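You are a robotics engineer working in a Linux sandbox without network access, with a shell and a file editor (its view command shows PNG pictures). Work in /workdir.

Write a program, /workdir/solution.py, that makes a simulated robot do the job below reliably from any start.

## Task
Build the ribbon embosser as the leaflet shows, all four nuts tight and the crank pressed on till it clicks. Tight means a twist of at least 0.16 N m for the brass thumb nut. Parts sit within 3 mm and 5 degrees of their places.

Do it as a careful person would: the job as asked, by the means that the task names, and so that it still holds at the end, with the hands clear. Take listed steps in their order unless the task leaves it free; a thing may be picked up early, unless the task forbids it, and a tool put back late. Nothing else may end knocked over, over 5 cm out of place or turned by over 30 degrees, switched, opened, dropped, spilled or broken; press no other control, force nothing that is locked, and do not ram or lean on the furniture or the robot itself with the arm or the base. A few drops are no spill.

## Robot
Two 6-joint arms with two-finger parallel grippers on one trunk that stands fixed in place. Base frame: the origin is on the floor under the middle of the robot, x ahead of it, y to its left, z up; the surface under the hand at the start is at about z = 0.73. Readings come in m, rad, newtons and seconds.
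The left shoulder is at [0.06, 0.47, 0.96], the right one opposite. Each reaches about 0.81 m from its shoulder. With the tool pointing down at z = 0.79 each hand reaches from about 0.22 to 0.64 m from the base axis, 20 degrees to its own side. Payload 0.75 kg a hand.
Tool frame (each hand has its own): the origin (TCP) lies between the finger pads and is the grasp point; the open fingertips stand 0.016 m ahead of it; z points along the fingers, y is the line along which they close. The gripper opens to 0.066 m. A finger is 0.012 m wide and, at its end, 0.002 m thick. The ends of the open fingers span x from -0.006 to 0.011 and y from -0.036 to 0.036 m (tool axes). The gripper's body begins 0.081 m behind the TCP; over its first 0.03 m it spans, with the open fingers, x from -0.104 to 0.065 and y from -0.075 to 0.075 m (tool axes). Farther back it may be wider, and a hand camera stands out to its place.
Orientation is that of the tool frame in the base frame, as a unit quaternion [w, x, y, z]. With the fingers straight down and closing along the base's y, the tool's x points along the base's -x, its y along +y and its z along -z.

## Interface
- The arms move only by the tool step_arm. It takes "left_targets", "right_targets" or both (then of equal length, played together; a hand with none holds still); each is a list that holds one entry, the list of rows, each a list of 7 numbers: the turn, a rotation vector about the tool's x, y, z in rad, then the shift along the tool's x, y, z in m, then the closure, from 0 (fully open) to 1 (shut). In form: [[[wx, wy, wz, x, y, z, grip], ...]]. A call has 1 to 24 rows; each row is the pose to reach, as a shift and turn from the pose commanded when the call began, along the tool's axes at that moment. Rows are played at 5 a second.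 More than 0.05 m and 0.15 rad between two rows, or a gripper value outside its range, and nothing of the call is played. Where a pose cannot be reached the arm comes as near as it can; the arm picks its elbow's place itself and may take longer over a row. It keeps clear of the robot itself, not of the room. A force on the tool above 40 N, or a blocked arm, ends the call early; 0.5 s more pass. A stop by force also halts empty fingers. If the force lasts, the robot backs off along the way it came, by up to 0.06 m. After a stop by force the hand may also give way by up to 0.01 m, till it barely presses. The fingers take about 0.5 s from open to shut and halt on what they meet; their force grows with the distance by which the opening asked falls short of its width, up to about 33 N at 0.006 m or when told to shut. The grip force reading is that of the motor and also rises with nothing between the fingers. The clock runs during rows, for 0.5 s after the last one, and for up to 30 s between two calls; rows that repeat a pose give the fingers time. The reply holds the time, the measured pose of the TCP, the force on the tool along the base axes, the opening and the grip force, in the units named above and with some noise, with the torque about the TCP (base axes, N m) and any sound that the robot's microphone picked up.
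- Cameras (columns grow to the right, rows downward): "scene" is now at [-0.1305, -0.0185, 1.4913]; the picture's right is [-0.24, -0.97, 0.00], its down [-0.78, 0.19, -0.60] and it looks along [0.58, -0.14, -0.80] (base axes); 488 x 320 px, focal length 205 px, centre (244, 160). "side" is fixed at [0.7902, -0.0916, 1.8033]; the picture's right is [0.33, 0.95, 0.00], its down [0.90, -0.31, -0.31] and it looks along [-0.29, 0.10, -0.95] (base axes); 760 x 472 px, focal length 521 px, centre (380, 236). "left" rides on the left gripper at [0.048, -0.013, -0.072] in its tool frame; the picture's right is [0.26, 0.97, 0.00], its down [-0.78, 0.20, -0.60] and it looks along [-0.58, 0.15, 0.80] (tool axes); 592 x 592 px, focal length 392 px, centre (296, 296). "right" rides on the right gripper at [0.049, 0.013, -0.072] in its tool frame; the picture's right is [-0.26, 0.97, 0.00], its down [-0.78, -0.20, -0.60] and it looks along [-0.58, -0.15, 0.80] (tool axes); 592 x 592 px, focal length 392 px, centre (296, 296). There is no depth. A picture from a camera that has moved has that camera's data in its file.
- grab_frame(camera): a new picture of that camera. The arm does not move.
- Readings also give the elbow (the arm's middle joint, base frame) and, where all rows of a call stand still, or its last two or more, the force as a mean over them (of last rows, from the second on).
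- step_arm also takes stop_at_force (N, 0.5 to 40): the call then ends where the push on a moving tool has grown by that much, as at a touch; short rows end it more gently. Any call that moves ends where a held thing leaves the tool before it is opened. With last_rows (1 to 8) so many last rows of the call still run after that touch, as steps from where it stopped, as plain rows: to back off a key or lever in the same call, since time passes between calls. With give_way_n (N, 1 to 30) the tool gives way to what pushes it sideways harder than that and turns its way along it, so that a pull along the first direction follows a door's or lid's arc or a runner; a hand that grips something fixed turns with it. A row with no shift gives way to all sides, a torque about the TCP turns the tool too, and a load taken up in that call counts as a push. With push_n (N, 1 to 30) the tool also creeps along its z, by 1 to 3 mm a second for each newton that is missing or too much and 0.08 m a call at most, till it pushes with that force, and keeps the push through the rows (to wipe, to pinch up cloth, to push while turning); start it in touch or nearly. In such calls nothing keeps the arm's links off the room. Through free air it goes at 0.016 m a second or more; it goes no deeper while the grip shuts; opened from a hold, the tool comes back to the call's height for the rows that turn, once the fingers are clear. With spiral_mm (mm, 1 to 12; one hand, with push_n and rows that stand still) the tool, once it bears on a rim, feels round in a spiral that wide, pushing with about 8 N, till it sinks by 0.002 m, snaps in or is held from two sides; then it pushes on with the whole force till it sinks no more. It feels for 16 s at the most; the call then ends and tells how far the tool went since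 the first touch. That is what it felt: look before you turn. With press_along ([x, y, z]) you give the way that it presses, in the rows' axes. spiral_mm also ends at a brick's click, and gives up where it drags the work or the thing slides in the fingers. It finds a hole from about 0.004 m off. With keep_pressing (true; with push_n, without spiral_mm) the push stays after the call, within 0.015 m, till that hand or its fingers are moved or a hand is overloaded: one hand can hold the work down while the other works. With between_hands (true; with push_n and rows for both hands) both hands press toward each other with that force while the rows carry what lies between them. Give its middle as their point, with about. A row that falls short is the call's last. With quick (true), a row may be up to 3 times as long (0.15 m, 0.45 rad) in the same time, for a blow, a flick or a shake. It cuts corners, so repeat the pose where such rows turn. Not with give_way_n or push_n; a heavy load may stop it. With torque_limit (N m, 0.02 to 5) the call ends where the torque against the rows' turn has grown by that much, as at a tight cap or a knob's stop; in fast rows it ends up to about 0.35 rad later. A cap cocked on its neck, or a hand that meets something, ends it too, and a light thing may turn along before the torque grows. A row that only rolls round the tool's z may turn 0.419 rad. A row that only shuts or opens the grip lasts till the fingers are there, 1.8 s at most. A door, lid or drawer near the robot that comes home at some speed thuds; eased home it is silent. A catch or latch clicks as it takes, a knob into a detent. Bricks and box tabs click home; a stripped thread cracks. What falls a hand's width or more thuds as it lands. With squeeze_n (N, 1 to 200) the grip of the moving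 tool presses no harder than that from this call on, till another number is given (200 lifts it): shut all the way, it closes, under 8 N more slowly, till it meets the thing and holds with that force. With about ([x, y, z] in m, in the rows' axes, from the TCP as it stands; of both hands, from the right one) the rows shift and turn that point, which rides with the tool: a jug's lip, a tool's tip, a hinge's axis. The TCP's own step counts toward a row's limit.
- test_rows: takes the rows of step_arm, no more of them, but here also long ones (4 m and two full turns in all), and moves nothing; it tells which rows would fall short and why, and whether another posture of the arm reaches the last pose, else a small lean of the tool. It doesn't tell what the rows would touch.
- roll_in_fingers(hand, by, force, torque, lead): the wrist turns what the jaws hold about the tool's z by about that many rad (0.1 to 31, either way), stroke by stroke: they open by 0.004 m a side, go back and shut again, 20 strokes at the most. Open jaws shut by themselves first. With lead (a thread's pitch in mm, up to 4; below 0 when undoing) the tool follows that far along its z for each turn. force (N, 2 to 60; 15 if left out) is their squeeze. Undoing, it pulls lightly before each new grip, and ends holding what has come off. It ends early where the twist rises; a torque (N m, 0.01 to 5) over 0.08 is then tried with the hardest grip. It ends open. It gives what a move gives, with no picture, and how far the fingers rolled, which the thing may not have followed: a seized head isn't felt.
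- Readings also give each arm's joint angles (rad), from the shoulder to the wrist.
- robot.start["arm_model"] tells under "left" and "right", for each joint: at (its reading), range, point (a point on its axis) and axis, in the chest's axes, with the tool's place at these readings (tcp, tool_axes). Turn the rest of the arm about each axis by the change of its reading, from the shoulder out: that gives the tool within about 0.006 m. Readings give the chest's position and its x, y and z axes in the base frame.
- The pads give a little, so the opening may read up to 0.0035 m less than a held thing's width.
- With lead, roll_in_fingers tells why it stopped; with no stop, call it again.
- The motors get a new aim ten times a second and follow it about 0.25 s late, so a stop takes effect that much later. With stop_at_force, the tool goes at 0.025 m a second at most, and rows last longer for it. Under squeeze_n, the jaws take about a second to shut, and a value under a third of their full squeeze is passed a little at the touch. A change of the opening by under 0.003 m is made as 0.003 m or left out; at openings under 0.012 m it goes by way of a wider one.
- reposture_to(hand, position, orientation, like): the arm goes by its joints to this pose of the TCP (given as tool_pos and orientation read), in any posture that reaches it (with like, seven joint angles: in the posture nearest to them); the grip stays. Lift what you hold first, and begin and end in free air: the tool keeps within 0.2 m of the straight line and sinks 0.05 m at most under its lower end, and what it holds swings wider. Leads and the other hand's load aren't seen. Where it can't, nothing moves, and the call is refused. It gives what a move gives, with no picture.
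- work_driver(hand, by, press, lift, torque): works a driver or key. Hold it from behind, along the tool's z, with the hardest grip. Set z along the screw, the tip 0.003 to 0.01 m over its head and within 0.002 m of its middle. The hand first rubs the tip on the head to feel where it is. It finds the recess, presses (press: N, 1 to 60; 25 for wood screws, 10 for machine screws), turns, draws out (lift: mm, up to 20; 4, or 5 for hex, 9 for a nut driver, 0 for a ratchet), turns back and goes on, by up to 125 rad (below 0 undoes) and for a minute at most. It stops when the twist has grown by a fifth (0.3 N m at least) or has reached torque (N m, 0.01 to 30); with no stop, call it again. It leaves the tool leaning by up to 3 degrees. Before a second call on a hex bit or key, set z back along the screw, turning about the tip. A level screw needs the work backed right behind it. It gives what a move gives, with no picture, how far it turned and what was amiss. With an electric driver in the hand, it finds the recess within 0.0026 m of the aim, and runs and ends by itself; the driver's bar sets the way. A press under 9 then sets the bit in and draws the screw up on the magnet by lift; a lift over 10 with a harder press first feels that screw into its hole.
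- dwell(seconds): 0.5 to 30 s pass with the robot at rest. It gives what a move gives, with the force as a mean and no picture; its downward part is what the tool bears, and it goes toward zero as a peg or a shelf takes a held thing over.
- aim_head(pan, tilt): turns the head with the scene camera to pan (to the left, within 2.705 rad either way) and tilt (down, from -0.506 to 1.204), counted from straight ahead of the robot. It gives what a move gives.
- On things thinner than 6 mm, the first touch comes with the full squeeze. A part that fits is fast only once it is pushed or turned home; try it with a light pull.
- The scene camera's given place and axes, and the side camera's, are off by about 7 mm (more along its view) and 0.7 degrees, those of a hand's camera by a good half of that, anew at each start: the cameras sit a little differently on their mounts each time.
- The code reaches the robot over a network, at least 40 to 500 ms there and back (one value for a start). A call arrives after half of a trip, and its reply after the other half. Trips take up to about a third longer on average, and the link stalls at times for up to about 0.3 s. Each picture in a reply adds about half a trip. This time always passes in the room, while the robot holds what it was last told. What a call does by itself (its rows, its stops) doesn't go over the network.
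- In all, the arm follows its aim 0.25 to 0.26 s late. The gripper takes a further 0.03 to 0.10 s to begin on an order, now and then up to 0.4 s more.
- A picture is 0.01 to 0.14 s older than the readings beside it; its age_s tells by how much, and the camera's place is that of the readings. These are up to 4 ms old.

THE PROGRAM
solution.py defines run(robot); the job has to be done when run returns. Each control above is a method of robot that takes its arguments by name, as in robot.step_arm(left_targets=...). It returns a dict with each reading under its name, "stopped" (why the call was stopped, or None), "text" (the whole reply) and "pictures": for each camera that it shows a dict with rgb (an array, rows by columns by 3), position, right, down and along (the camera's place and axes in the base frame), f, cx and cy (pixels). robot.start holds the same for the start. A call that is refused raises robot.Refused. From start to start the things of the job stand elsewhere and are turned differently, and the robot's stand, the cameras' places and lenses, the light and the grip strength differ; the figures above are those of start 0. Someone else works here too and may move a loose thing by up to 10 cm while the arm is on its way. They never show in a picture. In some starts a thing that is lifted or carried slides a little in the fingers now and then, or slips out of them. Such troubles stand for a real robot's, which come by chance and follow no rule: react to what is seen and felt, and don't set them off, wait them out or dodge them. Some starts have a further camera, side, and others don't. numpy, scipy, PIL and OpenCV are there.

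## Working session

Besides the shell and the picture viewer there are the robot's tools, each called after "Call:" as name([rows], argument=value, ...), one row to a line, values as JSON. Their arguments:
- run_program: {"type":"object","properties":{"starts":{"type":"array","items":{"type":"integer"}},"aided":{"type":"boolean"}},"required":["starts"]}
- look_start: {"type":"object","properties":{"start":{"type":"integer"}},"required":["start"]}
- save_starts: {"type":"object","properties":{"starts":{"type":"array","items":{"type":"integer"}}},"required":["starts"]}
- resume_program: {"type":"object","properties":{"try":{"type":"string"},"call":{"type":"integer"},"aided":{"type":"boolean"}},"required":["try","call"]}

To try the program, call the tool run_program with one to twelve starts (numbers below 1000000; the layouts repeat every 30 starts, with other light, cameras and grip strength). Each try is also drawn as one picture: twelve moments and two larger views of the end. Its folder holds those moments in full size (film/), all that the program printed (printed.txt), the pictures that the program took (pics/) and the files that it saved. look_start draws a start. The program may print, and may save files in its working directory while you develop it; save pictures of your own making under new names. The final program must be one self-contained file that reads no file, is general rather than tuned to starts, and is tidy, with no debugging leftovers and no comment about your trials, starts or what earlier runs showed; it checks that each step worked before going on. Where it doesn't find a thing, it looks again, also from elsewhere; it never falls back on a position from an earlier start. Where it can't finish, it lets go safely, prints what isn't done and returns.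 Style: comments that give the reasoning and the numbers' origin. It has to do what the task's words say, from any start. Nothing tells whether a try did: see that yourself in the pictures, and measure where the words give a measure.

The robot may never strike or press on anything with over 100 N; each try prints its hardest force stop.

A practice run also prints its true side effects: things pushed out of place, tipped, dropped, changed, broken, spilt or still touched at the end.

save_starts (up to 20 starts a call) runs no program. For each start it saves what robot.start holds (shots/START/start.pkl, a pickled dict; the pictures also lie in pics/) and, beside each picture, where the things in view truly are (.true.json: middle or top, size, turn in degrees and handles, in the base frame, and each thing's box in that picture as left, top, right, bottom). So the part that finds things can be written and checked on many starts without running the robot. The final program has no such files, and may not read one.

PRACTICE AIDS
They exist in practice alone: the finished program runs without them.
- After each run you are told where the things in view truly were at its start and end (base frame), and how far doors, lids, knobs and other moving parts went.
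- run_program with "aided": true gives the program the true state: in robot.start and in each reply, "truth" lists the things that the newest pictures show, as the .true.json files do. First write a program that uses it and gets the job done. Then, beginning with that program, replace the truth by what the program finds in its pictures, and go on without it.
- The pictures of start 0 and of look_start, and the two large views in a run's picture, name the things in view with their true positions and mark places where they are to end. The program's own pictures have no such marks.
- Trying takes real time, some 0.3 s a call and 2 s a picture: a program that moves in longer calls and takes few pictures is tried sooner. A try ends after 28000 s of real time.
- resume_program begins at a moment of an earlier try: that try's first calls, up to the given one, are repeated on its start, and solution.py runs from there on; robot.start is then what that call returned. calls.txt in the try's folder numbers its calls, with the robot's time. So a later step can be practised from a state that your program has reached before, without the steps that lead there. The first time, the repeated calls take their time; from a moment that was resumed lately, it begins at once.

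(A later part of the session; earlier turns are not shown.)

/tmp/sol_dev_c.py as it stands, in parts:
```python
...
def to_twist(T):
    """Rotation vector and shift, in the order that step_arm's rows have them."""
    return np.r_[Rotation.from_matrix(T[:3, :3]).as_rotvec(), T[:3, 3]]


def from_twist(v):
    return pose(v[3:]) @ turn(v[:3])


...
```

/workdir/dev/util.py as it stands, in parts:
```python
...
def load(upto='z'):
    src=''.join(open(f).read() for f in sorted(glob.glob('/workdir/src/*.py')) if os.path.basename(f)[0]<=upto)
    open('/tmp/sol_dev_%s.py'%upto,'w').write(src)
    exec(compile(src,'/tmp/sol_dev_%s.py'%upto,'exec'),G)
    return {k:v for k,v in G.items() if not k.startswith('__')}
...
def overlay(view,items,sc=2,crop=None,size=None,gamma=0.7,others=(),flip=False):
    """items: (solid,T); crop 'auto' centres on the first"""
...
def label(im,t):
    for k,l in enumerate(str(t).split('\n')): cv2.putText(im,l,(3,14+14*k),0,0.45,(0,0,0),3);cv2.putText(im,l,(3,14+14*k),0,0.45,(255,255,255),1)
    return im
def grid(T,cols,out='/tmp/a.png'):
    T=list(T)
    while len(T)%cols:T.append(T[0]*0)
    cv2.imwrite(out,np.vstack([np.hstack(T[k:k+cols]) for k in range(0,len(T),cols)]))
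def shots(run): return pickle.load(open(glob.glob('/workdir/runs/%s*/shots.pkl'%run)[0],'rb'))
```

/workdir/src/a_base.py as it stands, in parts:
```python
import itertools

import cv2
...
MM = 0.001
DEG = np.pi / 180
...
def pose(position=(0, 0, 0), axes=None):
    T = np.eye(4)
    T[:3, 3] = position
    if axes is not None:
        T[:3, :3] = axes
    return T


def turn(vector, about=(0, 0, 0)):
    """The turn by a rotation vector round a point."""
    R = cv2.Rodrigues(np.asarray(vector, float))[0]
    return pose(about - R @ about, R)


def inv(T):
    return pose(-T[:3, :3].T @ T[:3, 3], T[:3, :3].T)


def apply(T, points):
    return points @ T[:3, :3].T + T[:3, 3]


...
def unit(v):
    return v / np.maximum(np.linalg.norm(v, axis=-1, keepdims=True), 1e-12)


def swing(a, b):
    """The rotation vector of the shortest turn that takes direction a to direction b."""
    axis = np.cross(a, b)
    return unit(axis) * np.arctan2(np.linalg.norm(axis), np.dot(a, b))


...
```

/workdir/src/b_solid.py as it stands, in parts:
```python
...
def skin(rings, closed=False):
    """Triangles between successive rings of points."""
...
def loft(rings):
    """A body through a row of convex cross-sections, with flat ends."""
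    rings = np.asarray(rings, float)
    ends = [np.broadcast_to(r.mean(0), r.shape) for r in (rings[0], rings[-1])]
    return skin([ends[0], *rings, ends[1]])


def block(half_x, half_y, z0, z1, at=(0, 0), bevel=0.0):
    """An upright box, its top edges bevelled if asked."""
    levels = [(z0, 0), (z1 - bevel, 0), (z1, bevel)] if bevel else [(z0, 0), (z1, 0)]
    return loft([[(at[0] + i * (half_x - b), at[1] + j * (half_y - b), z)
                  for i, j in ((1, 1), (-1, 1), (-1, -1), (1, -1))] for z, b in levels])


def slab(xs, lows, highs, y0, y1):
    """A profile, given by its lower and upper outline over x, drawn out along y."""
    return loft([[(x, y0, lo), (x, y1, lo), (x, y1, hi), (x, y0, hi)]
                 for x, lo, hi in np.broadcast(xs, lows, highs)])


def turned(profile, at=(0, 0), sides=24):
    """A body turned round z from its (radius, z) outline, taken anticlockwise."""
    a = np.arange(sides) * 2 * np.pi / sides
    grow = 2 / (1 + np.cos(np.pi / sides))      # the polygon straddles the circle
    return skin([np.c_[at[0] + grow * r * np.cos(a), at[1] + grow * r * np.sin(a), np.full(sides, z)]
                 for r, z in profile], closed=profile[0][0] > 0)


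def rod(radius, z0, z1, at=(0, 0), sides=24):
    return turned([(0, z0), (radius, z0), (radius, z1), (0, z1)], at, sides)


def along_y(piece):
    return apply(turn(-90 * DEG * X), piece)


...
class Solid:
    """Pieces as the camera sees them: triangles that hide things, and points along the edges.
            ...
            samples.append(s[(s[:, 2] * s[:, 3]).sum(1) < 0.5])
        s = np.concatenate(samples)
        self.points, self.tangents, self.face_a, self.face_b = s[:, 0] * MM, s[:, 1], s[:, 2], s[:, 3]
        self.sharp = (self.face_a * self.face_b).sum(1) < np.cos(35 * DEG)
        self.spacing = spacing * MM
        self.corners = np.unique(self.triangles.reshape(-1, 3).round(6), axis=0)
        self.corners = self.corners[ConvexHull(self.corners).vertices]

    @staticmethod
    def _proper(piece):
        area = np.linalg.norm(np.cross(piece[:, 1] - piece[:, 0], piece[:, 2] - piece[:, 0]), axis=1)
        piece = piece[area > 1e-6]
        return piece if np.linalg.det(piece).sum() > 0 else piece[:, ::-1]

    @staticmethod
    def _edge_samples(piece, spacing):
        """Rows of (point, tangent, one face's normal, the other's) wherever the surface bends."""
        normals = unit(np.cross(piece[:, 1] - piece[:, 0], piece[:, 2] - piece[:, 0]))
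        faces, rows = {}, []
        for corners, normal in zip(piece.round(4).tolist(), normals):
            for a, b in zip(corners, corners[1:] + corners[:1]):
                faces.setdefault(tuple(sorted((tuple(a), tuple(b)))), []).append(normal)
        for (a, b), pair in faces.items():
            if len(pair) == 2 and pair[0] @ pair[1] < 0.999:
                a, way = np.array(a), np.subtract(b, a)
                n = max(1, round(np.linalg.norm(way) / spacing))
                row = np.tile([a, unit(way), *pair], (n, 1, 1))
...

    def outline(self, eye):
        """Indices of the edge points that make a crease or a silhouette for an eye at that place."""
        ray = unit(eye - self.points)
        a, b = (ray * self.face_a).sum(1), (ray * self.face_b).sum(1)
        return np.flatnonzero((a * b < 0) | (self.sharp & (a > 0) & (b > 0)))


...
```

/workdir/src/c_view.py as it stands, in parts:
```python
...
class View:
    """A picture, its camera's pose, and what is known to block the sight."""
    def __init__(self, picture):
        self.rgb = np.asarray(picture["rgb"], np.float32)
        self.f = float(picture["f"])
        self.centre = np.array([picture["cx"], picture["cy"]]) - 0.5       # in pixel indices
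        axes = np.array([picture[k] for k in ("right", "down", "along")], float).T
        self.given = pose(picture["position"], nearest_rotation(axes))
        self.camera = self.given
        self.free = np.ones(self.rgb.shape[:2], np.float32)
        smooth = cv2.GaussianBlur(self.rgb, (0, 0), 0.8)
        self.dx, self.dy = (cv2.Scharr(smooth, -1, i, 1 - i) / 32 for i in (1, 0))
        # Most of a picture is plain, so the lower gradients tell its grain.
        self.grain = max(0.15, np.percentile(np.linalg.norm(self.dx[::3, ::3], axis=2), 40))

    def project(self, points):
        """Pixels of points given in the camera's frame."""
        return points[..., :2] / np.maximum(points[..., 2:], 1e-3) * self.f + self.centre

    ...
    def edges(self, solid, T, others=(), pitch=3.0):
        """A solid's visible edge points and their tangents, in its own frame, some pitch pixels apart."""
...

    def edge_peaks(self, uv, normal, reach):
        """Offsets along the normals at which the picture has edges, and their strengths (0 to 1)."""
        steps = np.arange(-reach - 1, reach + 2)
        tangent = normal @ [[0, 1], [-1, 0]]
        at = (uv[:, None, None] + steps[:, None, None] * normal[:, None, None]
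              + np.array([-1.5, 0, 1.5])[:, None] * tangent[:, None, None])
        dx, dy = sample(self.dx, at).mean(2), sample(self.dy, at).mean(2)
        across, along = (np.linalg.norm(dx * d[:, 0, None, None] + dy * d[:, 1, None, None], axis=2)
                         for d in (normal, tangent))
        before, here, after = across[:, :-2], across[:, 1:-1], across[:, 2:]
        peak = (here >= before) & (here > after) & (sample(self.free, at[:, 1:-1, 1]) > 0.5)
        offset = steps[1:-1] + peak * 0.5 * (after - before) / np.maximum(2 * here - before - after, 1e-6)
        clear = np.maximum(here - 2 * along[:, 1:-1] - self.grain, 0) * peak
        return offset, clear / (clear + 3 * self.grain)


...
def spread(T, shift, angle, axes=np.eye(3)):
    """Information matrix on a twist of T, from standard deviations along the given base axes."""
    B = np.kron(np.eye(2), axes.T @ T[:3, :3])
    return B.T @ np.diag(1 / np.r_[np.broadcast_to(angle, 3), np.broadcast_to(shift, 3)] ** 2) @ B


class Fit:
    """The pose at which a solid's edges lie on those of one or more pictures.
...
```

```bash
cd /workdir; ls runs/005_start24/pics; python3 - <<'E'
import sys;sys.path.insert(0,'dev')
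from util import *
S=shots('007')
T=[label(cv2.resize((255*(s['rgb'][::-1,::-1,::-1]/255.)**.7).astype(np.uint8),(200,200),interpolation=cv2.INTER_AREA),i) for i,s in enumerate(S)]
grid(T,8)
E
```

```text
000_left.json
000_left.png
000_right.json
000_right.png
000_scene.json
000_scene.png
000_side.json
000_side.png
005_right.json
005_right.png
007_right.json
007_right.png
010_right.json
010_right.png
012_right.json
012_right.png
015_right.json
015_right.png
017_right.json
017_right.png
022_left.json
022_left.png
025_left.json
025_left.png
027_left.json
027_left.png
029_left.json
029_left.png
032_left.json
032_left.png
034_left.json
034_left.png
```

View /tmp/a.png

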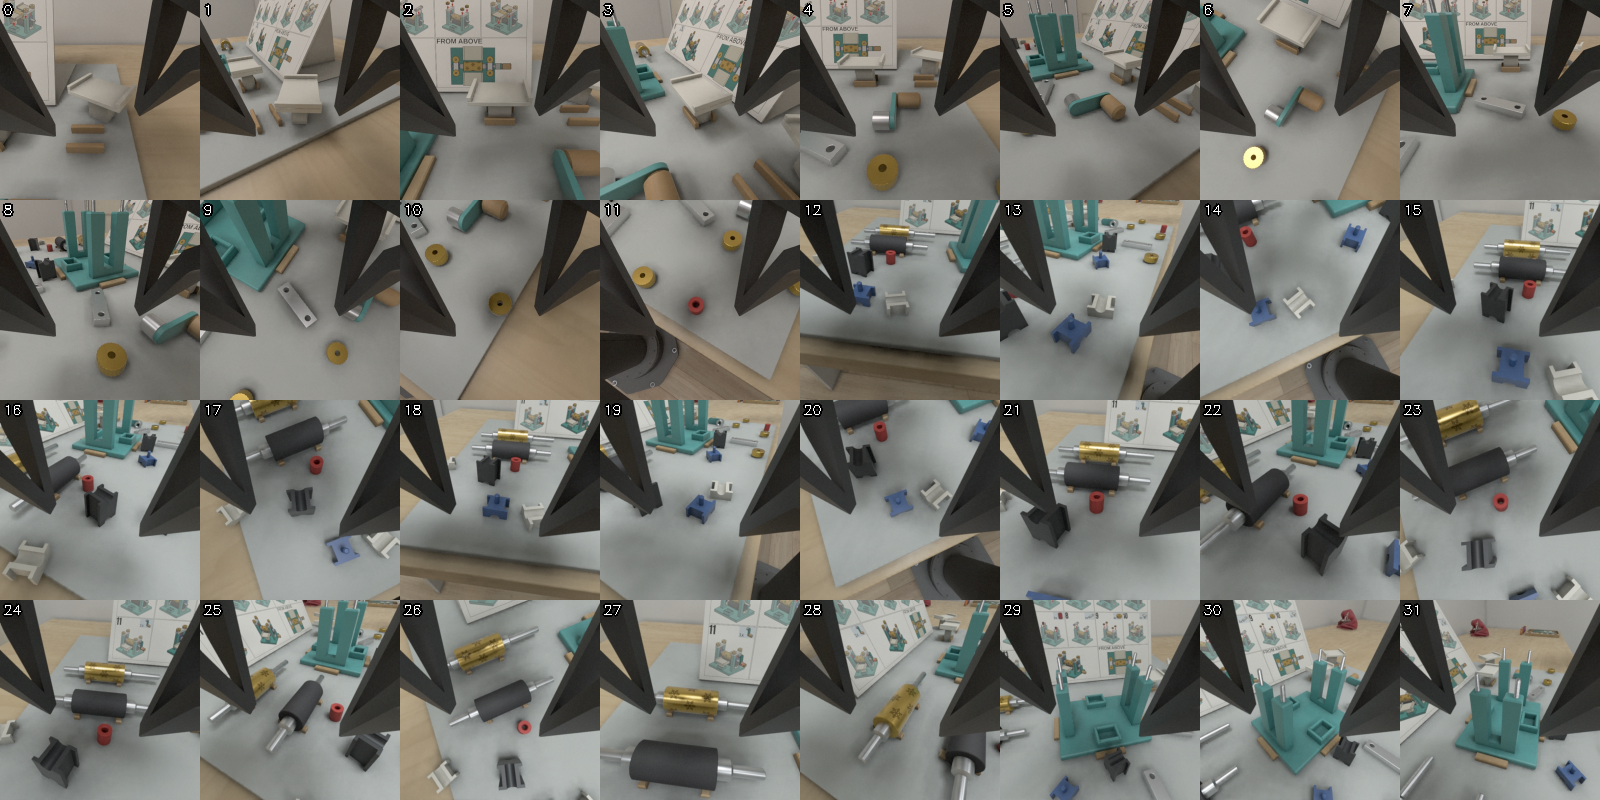

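```bash
cd /workdir; python3 - <<'E'
s=open('src/a_base.py').read()
s=s.replace('''def inv(T):
    return pose(-T[:3, :3].T @ T[:3, 3], T[:3, :3].T)


def apply(T, points):
    return points @ T[:3, :3].T + T[:3, 3]
''','''def spins(axis, angles):
    """A stack of turns round the x, y or z axis (0, 1 or 2)."""
    i, j = (axis + 1) % 3, (axis + 2) % 3
    T = np.tile(np.eye(4), np.shape(angles) + (1, 1))
    T[..., i, i] = T[..., j, j] = np.cos(angles)
    T[..., j, i] = np.sin(angles)
    T[..., i, j] = -T[..., j, i]
    return T


def inv(T):
    return pose(-T[:3, :3].T @ T[:3, 3], T[:3, :3].T)


def apply(T, points):
    """Points moved by a pose, or by each pose of a stack."""
    shift = T[:3, 3] if T.ndim == 2 else T[..., None, :3, 3]
    return points @ np.swapaxes(T[..., :3, :3], -1, -2) + shift
''')
s=s.replace('''    axis = np.cross(a, b)
    return unit(axis) * np.arctan2(np.linalg.norm(axis), np.dot(a, b))
''','''    axis = np.cross(a, b) + 1e-9 * np.cross(a, np.roll(a, 1))       # any axis will do for opposites
    return unit(axis) * np.arctan2(np.linalg.norm(axis), np.dot(a, b))
''')
open('src/a_base.py','w').write(s)
s=open('src/b_solid.py').read()
s=s.replace('''    def outline(self, eye):''','''    def copies(self, places):
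        """One solid made of this one at each of these places."""
        whole = copy.copy(self)
        for name in ("triangles", "points", "corners"):
            setattr(whole, name, np.concatenate([apply(T, getattr(self, name)) for T in places]))
        for name in ("tangents", "face_a", "face_b"):
            setattr(whole, name, np.concatenate([getattr(self, name) @ T[:3, :3].T for T in places]))
        whole.sharp = np.tile(self.sharp, len(places))
        return whole

    def outline(self, eye):''')
# copies() is not enough for a mirrored pair, so take a general join instead
s=s.replace('''    def copies(self, places):
        """One solid made of this one at each of these places."""
        whole = copy.copy(self)
        for name in ("triangles", "points", "corners"):
            setattr(whole, name, np.concatenate([apply(T, getattr(self, name)) for T in places]))
        for name in ("tangents", "face_a", "face_b"):
            setattr(whole, name, np.concatenate([getattr(self, name) @ T[:3, :3].T for T in places]))
        whole.sharp = np.tile(self.sharp, len(places))
        return whole
''','''    @staticmethod
    def joined(members):
        """One solid made of several, each given with its pose."""
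        whole = copy.copy(members[0][0])
        for name in ("triangles", "points", "corners"):
            setattr(whole, name, np.concatenate([apply(T, getattr(s, name)) for s, T in members]))
        for name in ("tangents", "face_a", "face_b"):
            setattr(whole, name, np.concatenate([getattr(s, name) @ T[:3, :3].T for s, T in members]))
        whole.sharp = np.concatenate([s.sharp for s, _ in members])
        return whole
''')
open('src/b_solid.py','w').write(s)
s=open('src/a_base.py').read().replace('import itertools\n','import copy\nimport itertools\n');open('src/a_base.py','w').write(s)
E
cat > src/d_hand.py <<'E'


# ---------------------------------------------------------------- the hand
# Sizes in mm in the tool frame, measured on the hand cameras' own pictures of the hands.

FULL_OPENING = 66 * MM
TIP = np.array([3.2, 0, 16.1]) * MM     # middle of the line in which the shut fingertips meet
TAPER = 0.1                             # the inner faces draw apart towards the palm: only the tips pinch


def finger_pieces():
    """The finger on the +y side when shut: two struts that meet in the tip, a bulge and a foot."""
    def ring(x0, x1, z):
        back = 16.1 - z
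        inner, outer = TAPER * back, 2.2 + 0.42 * min(back, 57.6)
        return [(x0, inner, z), (x1, inner, z), (x1, outer, z), (x0, outer, z)]

    front, rear = (lambda z: 8.1 + 0.2 * (16.1 - z)), (lambda z: -1.7 - 0.363 * (16.1 - z))
    arc = np.linspace(-88, 88, 12) * DEG
    return [loft([ring(front(z) - 9.8, front(z), z) for z in (-41.5, 16.1)]),
            loft([ring(rear(z), rear(z) + 10, z) for z in (-63.5, -41.5, 16.1)]),
            loft([ring(13.9, 14.9 + 10.2 * np.cos(a), -48.5 + 10.2 * np.sin(a)) for a in arc]),
            loft([ring(-19, 17.8, z) for z in (-76.5, -55.3)])]


FINGERS = [Solid([piece * [1, side, 1] for piece in finger_pieces()]) for side in (1, -1)]


def fingers(opening):
    return Solid.joined([(finger, pose(side * opening / 2 * Y)) for finger, side in zip(FINGERS, (1, -1))])


def thinned(points, cell):
    """One point of each cube of that size."""
    return points[np.unique(np.floor(points / cell), axis=0, return_index=True)[1]]


def box_points(*ranges):
    """Points 12 mm or less apart on the faces of a box."""
    axes = [np.linspace(lo, hi, int(np.ceil((hi - lo) / 12)) + 1) for lo, hi in ranges]
    points = np.array(list(itertools.product(*axes)))
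    return points[((points == points.min(0)) | (points == points.max(0))).any(1)] * MM


def finger_points(opening):
    """Points on both fingers, densest towards the tips, for keeping them clear of things."""
    one = FINGER_POINTS + opening / 2 * Y
    return np.r_[one, one * [1, -1, 1]]


FINGER_POINTS = np.r_[thinned(FINGERS[0].points[FINGERS[0].points[:, 2] > 0], 3 * MM),
                      thinned(FINGERS[0].points[FINGERS[0].points[:, 2] <= 0], 7 * MM)]
# Slide rail, motor, the hand camera on its bracket, a depth camera on the other side, and the wrist.
BODY_POINTS = np.r_[box_points((-17, 19), (-74, 74), (-95, -73)), box_points((-28, 17), (-22, 22), (-132, -95)),
                    box_points((42, 66), (-26, 26), (-94, -70)), box_points((-106, -58), (-22, 22), (-132, -96)),
                    box_points((-30, 30), (-30, 30), (-230, -140))[::2]]
# The cameras' poses in the tool frame (twists), the mean over many calibrations.
CAMERA_MOUNTS = {"left": (-0.54339, -0.41818, 1.264, 0.04828, -0.01286, -0.07364),
                 "right": (-0.44767, -0.58243, 1.75926, 0.04822, 0.01273, -0.07284)}
E
cat > src/e_kit.py <<'E'


# ---------------------------------------------------------------- the kit
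# Sizes in mm, fitted to close pictures. Every part's own axes are those of the frame when it is in
# its seat: x along the ribbon's way, y along the rollers, z up.

POST_Y, POST_TOP, STUD_X, STUD_TOP, SLOT_FLOOR = 62.0, 107.8, 24.0, 131.1, 24.9
BASE_TOP, SOCKET_X, SOCKET_TOP = 10.7, 46.1, 24.1
MAT_TOP, TABLE_TOP = -0.6, -9.6         # in the frame's own coordinates
MAT = (-210, 320, -319, 319)            # its least and greatest x and y


def frame_pieces():
    yield block(65.3, 81.6, 0, BASE_TOP, bevel=1.5)
    for j in (-1, 1):
        yield block(10, 8, BASE_TOP, SLOT_FLOOR, (0, j * POST_Y))
        yield skin([[(j * SOCKET_X + a * x, b * y, z) for a, b in ((1, 1), (-1, 1), (-1, -1), (1, -1))]
                    for x, y, z in ((10.7, 16.2, BASE_TOP), (16, 20.1, BASE_TOP),
                                    (16, 20.1, SOCKET_TOP), (10.7, 16.2, SOCKET_TOP))], closed=True)
        for i in (-1, 1):
            yield block(10.95, 8, BASE_TOP, POST_TOP, (i * 20.95, j * POST_Y), bevel=2)
            yield turned([(0, POST_TOP), (2.85, POST_TOP), (2.85, STUD_TOP - 1.5), (1.65, STUD_TOP), (0, STUD_TOP)],
                         (i * STUD_X, j * POST_Y), sides=12)


def bearing_pieces(height, upper_groove, lower_groove):
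    """A block between two flanges that straddle the posts, with half-round grooves for the shafts."""
    a = np.linspace(np.pi, 0, 9)
    depth = np.r_[0, 5.4 * np.sin(a), 0]
    return [slab(np.r_[-half, 5.4 * np.cos(a), half], depth * lower_groove, height - depth * upper_groove, y0, y1)
            for half, y0, y1 in ((14, -11.7, -8.66), (9.5, -8.66, 8.66), (14, 8.66, 11.7))]


def tube(bore, radius, height):
    return turned([(bore, 0), (radius, 0), (radius, height), (bore, height)])


def roller_piece(right_end):
    return along_y(turned([(0, -right_end), (4.95, -right_end), (4.95, -47), (9, -47), (9, -34.8), (16.8, -34.8),
                           (16.8, 34.8), (9, 34.8), (9, 47), (4.95, 47), (4.95, 76.5), (0, 76.5)]))


def crank_pieces():
    """Hub, arm and handle; the bore opens to +y and the arm points along x."""
    a = np.linspace(0, np.pi / 2, 7)
    half = 10.7 * np.r_[np.sin(a), np.cos(a)]
    return [along_y(tube(5, 11, 18.3)), slab(np.r_[-10.7 * np.cos(a), 42 + 10.7 * np.sin(a)], -half, half, -5.4, 0),
            along_y(turned([(0, -39), (8.5, -39), (11, -36.5), (11, -6.4), (0, -6.4)])) + [42, 0, 0]]


def pinches(tips, closing, width, ahead, degrees, bite=0.0, cost=0.0):
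    """Grips as (tool pose, width, cost), with the fingertips bite mm beyond a point.

    The fingers point along ahead, turned round the closing line by each of the angles.
    """
    for angle, y in itertools.product(degrees, (closing, -closing)):
        z = apply(turn(angle * DEG * closing), ahead)
        yield pose((np.array(tips) + bite * z) * MM, np.c_[np.cross(y, z), y, z]) @ pose(-TIP), width * MM, cost


def lip_pinches():
    """Grips on a feed table from the side, where the frame is in the way of any from above.

    One finger lies over the rail with its tip on the plate, the other under the plate's edge.
    """
    for pitch, x in itertools.product(np.arange(25, 51, 5) * DEG, (-12, 0, 12)):
        ahead, closing = np.array([0, np.cos(pitch), -np.sin(pitch)]), np.array([0, np.sin(pitch), np.cos(pitch)])
        upper_tip = np.array([x, -31.4 + 6 / np.tan(pitch + TAPER), 42.4])
        width = (upper_tip - [x, -36, 37.4]) @ (closing - TAPER * ahead)
        for angle in range(-20, 21, 10):
            yield from pinches(upper_tip - width / 2 * closing, closing, width, ahead, [angle],
                               cost=0.4 + abs(angle) / 40 + abs(x) / 40)


def half_turns(axis, centre=(0, 0, 0)):
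    return np.array([np.eye(4), turn(np.pi * axis, np.array(centre) * MM)])


def combined(first, second):
    return (first[:, None] @ second).reshape(-1, 4, 4)


class Kind:
    """A sort of part: its shape, the turns that leave it looking the same, how it rests and is gripped."""

    def __init__(self, name, pieces, symmetries, grips, holes=()):
        self.name, self.solid, self.symmetries = name, Solid(pieces, holes), symmetries
        volumes = np.linalg.det(self.solid.triangles)
        self.middle = volumes @ self.solid.triangles.sum(1) / 4 / volumes.sum()
        self.radius = np.linalg.norm(self.solid.corners - self.middle, axis=1).max()
        self.points = thinned(self.solid.points, 6 * MM)
        kept, known = [], np.zeros((0, 4, 4))
        for grip in itertools.chain(*grips):        # one grip stands for all that the symmetries make of it
            if not (np.abs(known - grip[0]).max((1, 2)) < 1e-4).any():
                kept.append(grip)
                known = np.r_[known, symmetries @ grip[0]]
        poses, self.widths, self.grip_costs = (np.array(column) for column in zip(*kept))
        self.grips = symmetries @ poses[:, None]    # by grip and symmetry
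        self.rests = list(self._rests())

    def _rests(self):
        """The poses in which it lies on the plane z = 0, with its middle over the origin."""
        planes, known = ConvexHull(self.solid.corners).equations, np.zeros((0, 3))
        depths = -(planes[:, :3] @ self.middle + planes[:, 3])
        for k in np.argsort(planes[:, 2]):          # upright first
            down = planes[k, :3]
            stable = (planes[:, :3] @ (self.middle + depths[k] * down) + planes[:, 3]).max() < 0.01 * MM
            if stable and not (known @ down > np.cos(12 * DEG)).any():
                known = np.r_[known, self.symmetries[:, :3, :3] @ down]
                yield pose(depths[k] * Z) @ turn(swing(-down, Z)) @ pose(-self.middle)

    def nearest(self, T, other):
        """Of the poses that look like T, the one turned most like the other."""
        poses = T @ self.symmetries
        return poses[np.argmax((poses[:, :3, :3] * other[:3, :3]).sum((1, 2)))]


ROUND, COARSE = range(0, 360, 10), range(0, 360, 15)
SPINS = np.arange(24) * 15 * DEG


def bearing_grips(height, levels):
    """By the flat faces, which stay outside the posts; the other two ways serve to stand it up."""
    return [*(pinches((0, 0, z), Y, 23.4, -Z, ROUND, cost=0.15 * k) for k, z in enumerate(levels)),
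            pinches((0, 0, height / 2), X, 28, -Z, [a for a in COARSE if 30 <= a % 180 <= 150], 9, cost=0.3)]


def roller_grips():
    """Round the drum, the tips well past its middle so that it can't drop out."""
    return [pinches((0, 0, 0), X, 33, -Z, [angle], 7, cost=abs(angle) / 60) for angle in range(-50, 51, 10)]


FRAME = Solid(list(frame_pieces()), spacing=1.5)
WHITE = Kind("white lower bearing", bearing_pieces(13.9, 1, 0), half_turns(Z), bearing_grips(13.9, (6.5,)))
BLACK = Kind("black middle bearing", bearing_pieces(34, 1, 1), combined(half_turns(Z), half_turns(Y, (0, 0, 17))),
             bearing_grips(34, (17, 22)))
BLUE = Kind("blue upper bearing", bearing_pieces(13.7, 0, 1)
            + [turned([(0, 13.7), (2.9, 13.7), (2.9, 24.6), (1.7, 25.8), (0, 25.8)], sides=16)],
            half_turns(Z), bearing_grips(13.7, (7.5,)))
PLAIN = Kind("black plain roller", [roller_piece(76.5)], combined(spins(1, SPINS), half_turns(Z)), roller_grips())
BRASS = Kind("brass pattern roller", [roller_piece(98.4)], spins(1, SPINS), roller_grips())
SPRING = Kind("red spring", [tube(3.4, 8.4, 19.5)], combined(spins(2, SPINS), half_turns(Y, (0, 0, 9.75))),
              [pinches((0, 0, z), Y, 17, -Z, ROUND, cost=cost) for z, cost in ((9.75, 0), (13, 0.1))])
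BAR = Kind("bridge bar", [block(32.8, 8.8, 0, 10.4)], combined(half_turns(Z), half_turns(Y, (0, 0, 5.2))),
           [pinches((0, 0, 5.2), Y, 18, -Z, [a for a in ROUND if not 60 < a % 180 < 120]),
            pinches((0, 0, 5.2), Z, 11, Y, range(-45, 46, 15), cost=0.3)],
           holes=[rod(3.8, 0, 10.4, (i * STUD_X, 0)) for i in (-1, 1)])
NUT = Kind("thumb nut", [tube(3.2, 12.25, 12.6)], combined(spins(2, SPINS), half_turns(Y, (0, 0, 6.3))),
           [pinches((0, 0, 6.3), Y, 25, -Z, ROUND, 1)])
TRAY = Kind("feed table", [block(10.1, 15, 0, 37.4), block(23.8, 36, 37.4, 42.4)]
            + [block(23.8, 2.3, 42.4, 48.4, (0, j * 33.7)) for j in (-1, 1)], half_turns(Z),
            [lip_pinches(), pinches((0, 0, 40), X, 48, -Z, range(-75, 76, 15), 4, cost=0.2),
             pinches((0, 0, 18), X, 20, Z, range(-60, 61, 15), cost=0.3),
             pinches((0, 0, 18), Y, 30, Z, range(-75, 76, 15), cost=0.3)])
CRANK = Kind("crank", crank_pieces(), np.eye(4)[None],
             [pinches((0, 9, 0), apply(turn(spin * DEG * Y), X), 22, apply(turn(spin * DEG * Y), -Z), [0], 4)
              for spin in COARSE if not 45 < spin < 135])
E
cat > /tmp/t.py <<'E'
import sys,time;sys.path.insert(0,'dev')
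from util import *
t=time.time();globals().update(load('e'));print(time.time()-t,len(FINGER_POINTS),len(BODY_POINTS))
for k in (WHITE,BLACK,BLUE,PLAIN,BRASS,SPRING,BAR,NUT,TRAY,CRANK):
    print(k.name,k.grips.shape[:2],len(k.points),len(k.solid.triangles),k.middle*1e3,[tuple((r[2,:3]*100).round().astype(int).tolist()) for r in k.rests])
E
export OMP_NUM_THREADS=1; python3 /tmp/t.py
```

```text
0.4414083957672119 163 480
white lower bearing (54, 2) 52 264 [-0.   -0.    6.12] [(0, 0, 100), (0, 100, 0), (-100, 0, 0), (0, 0, -100)]
black middle bearing (63, 4) 80 264 [-0. -0. 17.] [(0, 0, 100), (0, 100, 0), (-100, 0, 0)]
blue upper bearing (54, 2) 56 360 [ 0.   -0.    8.27] [(0, 0, 100), (0, -100, 0), (100, 0, 0), (0, -78, -63), (-70, 0, -71), (0, 0, -100)]
black plain roller (11, 48) 352 480 [ 0.  0. -0.] [(13, 0, 99), (0, -100, 0)]
brass pattern roller (22, 24) 368 480 [ 0.   -1.99 -0.  ] [(13, 0, 99), (0, -100, 0), (0, 100, 0)]
red spring (54, 48) 48 192 [0.   0.   9.75] [(0, 0, 100), (99, 13, 0)]
bridge bar (20, 4) 72 16 [0.  0.  5.2] [(0, 0, 100), (0, 100, 0), (-100, 0, 0)]
thumb nut (18, 48) 68 192 [0.  0.  6.3] [(0, 0, 100), (-61, 79, 0)]
feed table (211, 2) 164 64 [-0.   -0.   28.92] [(0, 0, 100), (0, 87, 49), (94, 0, 34), (0, 0, -100)]
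crank (38, 1) 178 436 [26.72 -9.86 -0.  ] [(0, 0, 100), (-36, -81, 47), (59, 77, 24), (-40, -90, 16), (-40, -91, -5), (60, 79, -8), (-38, -87, -30), (0, 0, -100)]
```

```bash
cd /workdir; python3 - <<'E'
s=open('src/e_kit.py').read()
s=s.replace("""            pinches((0, 0, height / 2), X, 28, -Z, [a for a in COARSE if 30 <= a % 180 <= 150], 9, cost=0.3)]""","""            pinches((0, 10.2, height / 2), X, 28, -Y, range(-60, 61, 10), 1, cost=0.5)]""")
s=s.replace('the other two ways serve to stand it up','or by the ends of a flange, to stand it up')
s=s.replace('stay outside the posts; or','stay outside the posts, or')
s=s.replace("if stable and not (known","if stable and depths[k] < 2.5 * depths.min() and not (known")
open('src/e_kit.py','w').write(s)
s=open('src/c_view.py').read()
s=s.replace('''        self.grain = max(0.15, np.percentile(np.linalg.norm(self.dx[::3, ::3], axis=2), 40))
''','''        self.grain = max(0.15, np.percentile(np.linalg.norm(self.dx[::3, ::3], axis=2), 40))
        self.edge_maps = {}
''')
s=s.replace('''    def edge_peaks(self, uv, normal, reach):''','''    def edge_map(self, slack):
        """For each of eight directions, how much more edge runs that way than others within slack pixels."""
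        if slack not in self.edge_maps:
            xx, yy, xy = (cv2.blur(cv2.transform(a * b, np.ones((1, 3))), (3, 3))
                          for a, b in ((self.dx, self.dx), (self.dy, self.dy), (self.dx, self.dy)))
            size = np.sqrt(np.hypot(xx - yy, 2 * xy))
            clear = np.maximum(size - self.grain, 0) * (size > 0.8 * cv2.dilate(size, np.ones((3, 3)))) * self.free
            strength = clear / (clear + 4 * self.grain)
            cos, sin = ((xx - yy) / (size ** 2 + 1e-6), 2 * xy / (size ** 2 + 1e-6))
            wide = np.ones((2 * (slack // 2) + 1,) * 2)
            maps = np.array([cv2.GaussianBlur(cv2.dilate(
                strength * np.maximum(2.5 * (cos * float(np.cos(a)) + sin * float(np.sin(a))) - 1.5, 0), wide),
                (0, 0), slack / 2) for a in np.arange(8) * np.pi / 4])
            maps -= maps.mean(0)
            maps[:, [0, -1]] = maps[:, :, [0, -1]] = 0
            self.edge_maps[slack] = maps
        return self.edge_maps[slack]

    def edge_peaks(self, uv, normal, reach):''')
s+='''

DRAWS = np.random.default_rng(0).normal(size=(4000, 6)).astype(np.float32)


def scan(view, solid, guess, prior, others=(), slack=4, draws=2000):
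    """Of random poses round a guess, the one whose outline meets most edges: (merit, pose)."""
    points, tangents = view.edges(solid, guess, others, pitch=slack + 1)
    if len(points) < 10:
        return 0.0, guess
    keep = np.linspace(0, len(points) - 1, min(len(points), 200)).astype(int)
    points, tangents = points[keep], tangents[keep]
    M = inv(view.camera) @ guess
    p = apply(M, points)
    uv = view.project(p)
    way = view.project(apply(M, points + tangents * 0.1 * MM)) - uv
    direction = np.round(np.arctan2(way[:, 0], -way[:, 1]) * 8 / np.pi).astype(np.int32) % 8
    twists = DRAWS[:draws] @ np.linalg.cholesky(np.linalg.inv(prior)).T.astype(np.float32)
    maps = view.edge_map(slack)
    index = direction
    for k, size in ((1, maps.shape[1]), (0, maps.shape[2])):       # pixels move linearly with small twists
        slope = (M[k, :3] - p[:, k, None] / p[:, 2:] * M[2, :3]) * view.f / p[:, 2:]
        moved = twists @ np.c_[np.cross(points, slope), slope].T.astype(np.float32) + (uv[:, k] + 0.5).astype(np.float32)
        index = index * size + np.clip(moved, 0, size - 1).astype(np.int32)
    merit = maps.take(index).mean(1)
    return float(merit.max()), guess @ from_twist(twists[merit.argmax()].astype(float))


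def find(view, solid, guess, prior, others=(), slack=4):
    """A fit that also succeeds when the guess is many pixels off."""
    rough = scan(view, solid, guess, prior / 1.5, others, 2 * slack)[1]
    finer = scan(view, solid, rough, prior * 6, others, slack)[1]
    fits = [Fit([view], solid, guess, prior, others, reach=1.5 * slack, start=start) for start in (finer, guess)]
    return max(fits, key=lambda fit: fit.score)
'''
open('src/c_view.py','w').write(s)
E
cat > /tmp/t.py <<'E'
import sys,time;sys.path.insert(0,'dev')
from util import *
globals().update(load('e'))
T=[];R=[]
for s in range(30):
    d=pickle.load(open('shots/%d/start.pkl'%s,'rb'))
    for n in ('left','right'):
        t=time.time()
        v=View(d['pictures'][n]);v.camera=from_twist(np.array(CAMERA_MOUNTS[n]))
        so=fingers(d[n+'_gripper_width'])
        pr=spread(v.camera,3*MM,0.6*DEG)   # on the camera's twist
        # express on the hand's twist
        A=np.zeros((6,6));C=inv(v.camera);A[:3,:3]=A[3:,3:]=C[:3,:3];A[3:,:3]=np.cross(C[:3,3],C[:3,:3].T).T
        f=find(v,so,np.eye(4),A.T@pr@A,slack=6)
        e=to_twist(inv(v.camera)@inv(f.pose)@v.camera)
        R.append(np.r_[e[:3]/DEG,e[3:]*1e3,f.score,time.time()-t])
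        if f.score<0.5 or s<2: T.append(label(overlay(v,[(so,f.pose)],size=400),'%d %s %.2f'%(s,n,f.score)))
R=np.array(R);print(R.mean(0),R.std(0),np.sort(R[:,6]));print(np.sqrt(np.diag(np.linalg.inv(f.information)))*[57,57,57,1e3,1e3,1e3])
grid(T[:12],4)
E
export OMP_NUM_THREADS=1; python3 /tmp/t.py
```

```text
[ 0.02  0.05 -0.03 -0.42 -0.25  1.03  0.73  0.09] [0.24 0.38 0.24 2.61 2.5  4.81 0.08 0.01] [0.36 0.36 0.58 0.64 0.65 0.67 0.68 0.68 0.68 0.69 0.71 0.71 0.71 0.72 0.72 0.73 0.73 0.73 0.73 0.73 0.73 0.74 0.74 0.74 0.74 0.74 0.74 0.74 0.74 0.74 0.74 0.74 0.75
 0.75 0.75 0.75 0.76 0.76 0.76 0.76 0.76 0.76 0.76 0.76 0.77 0.77 0.78 0.78 0.78 0.78 0.78 0.78 0.79 0.79 0.79 0.8  0.8  0.82 0.82 0.82]
[0.06 0.06 0.05 0.02 0.03 0.06]
```

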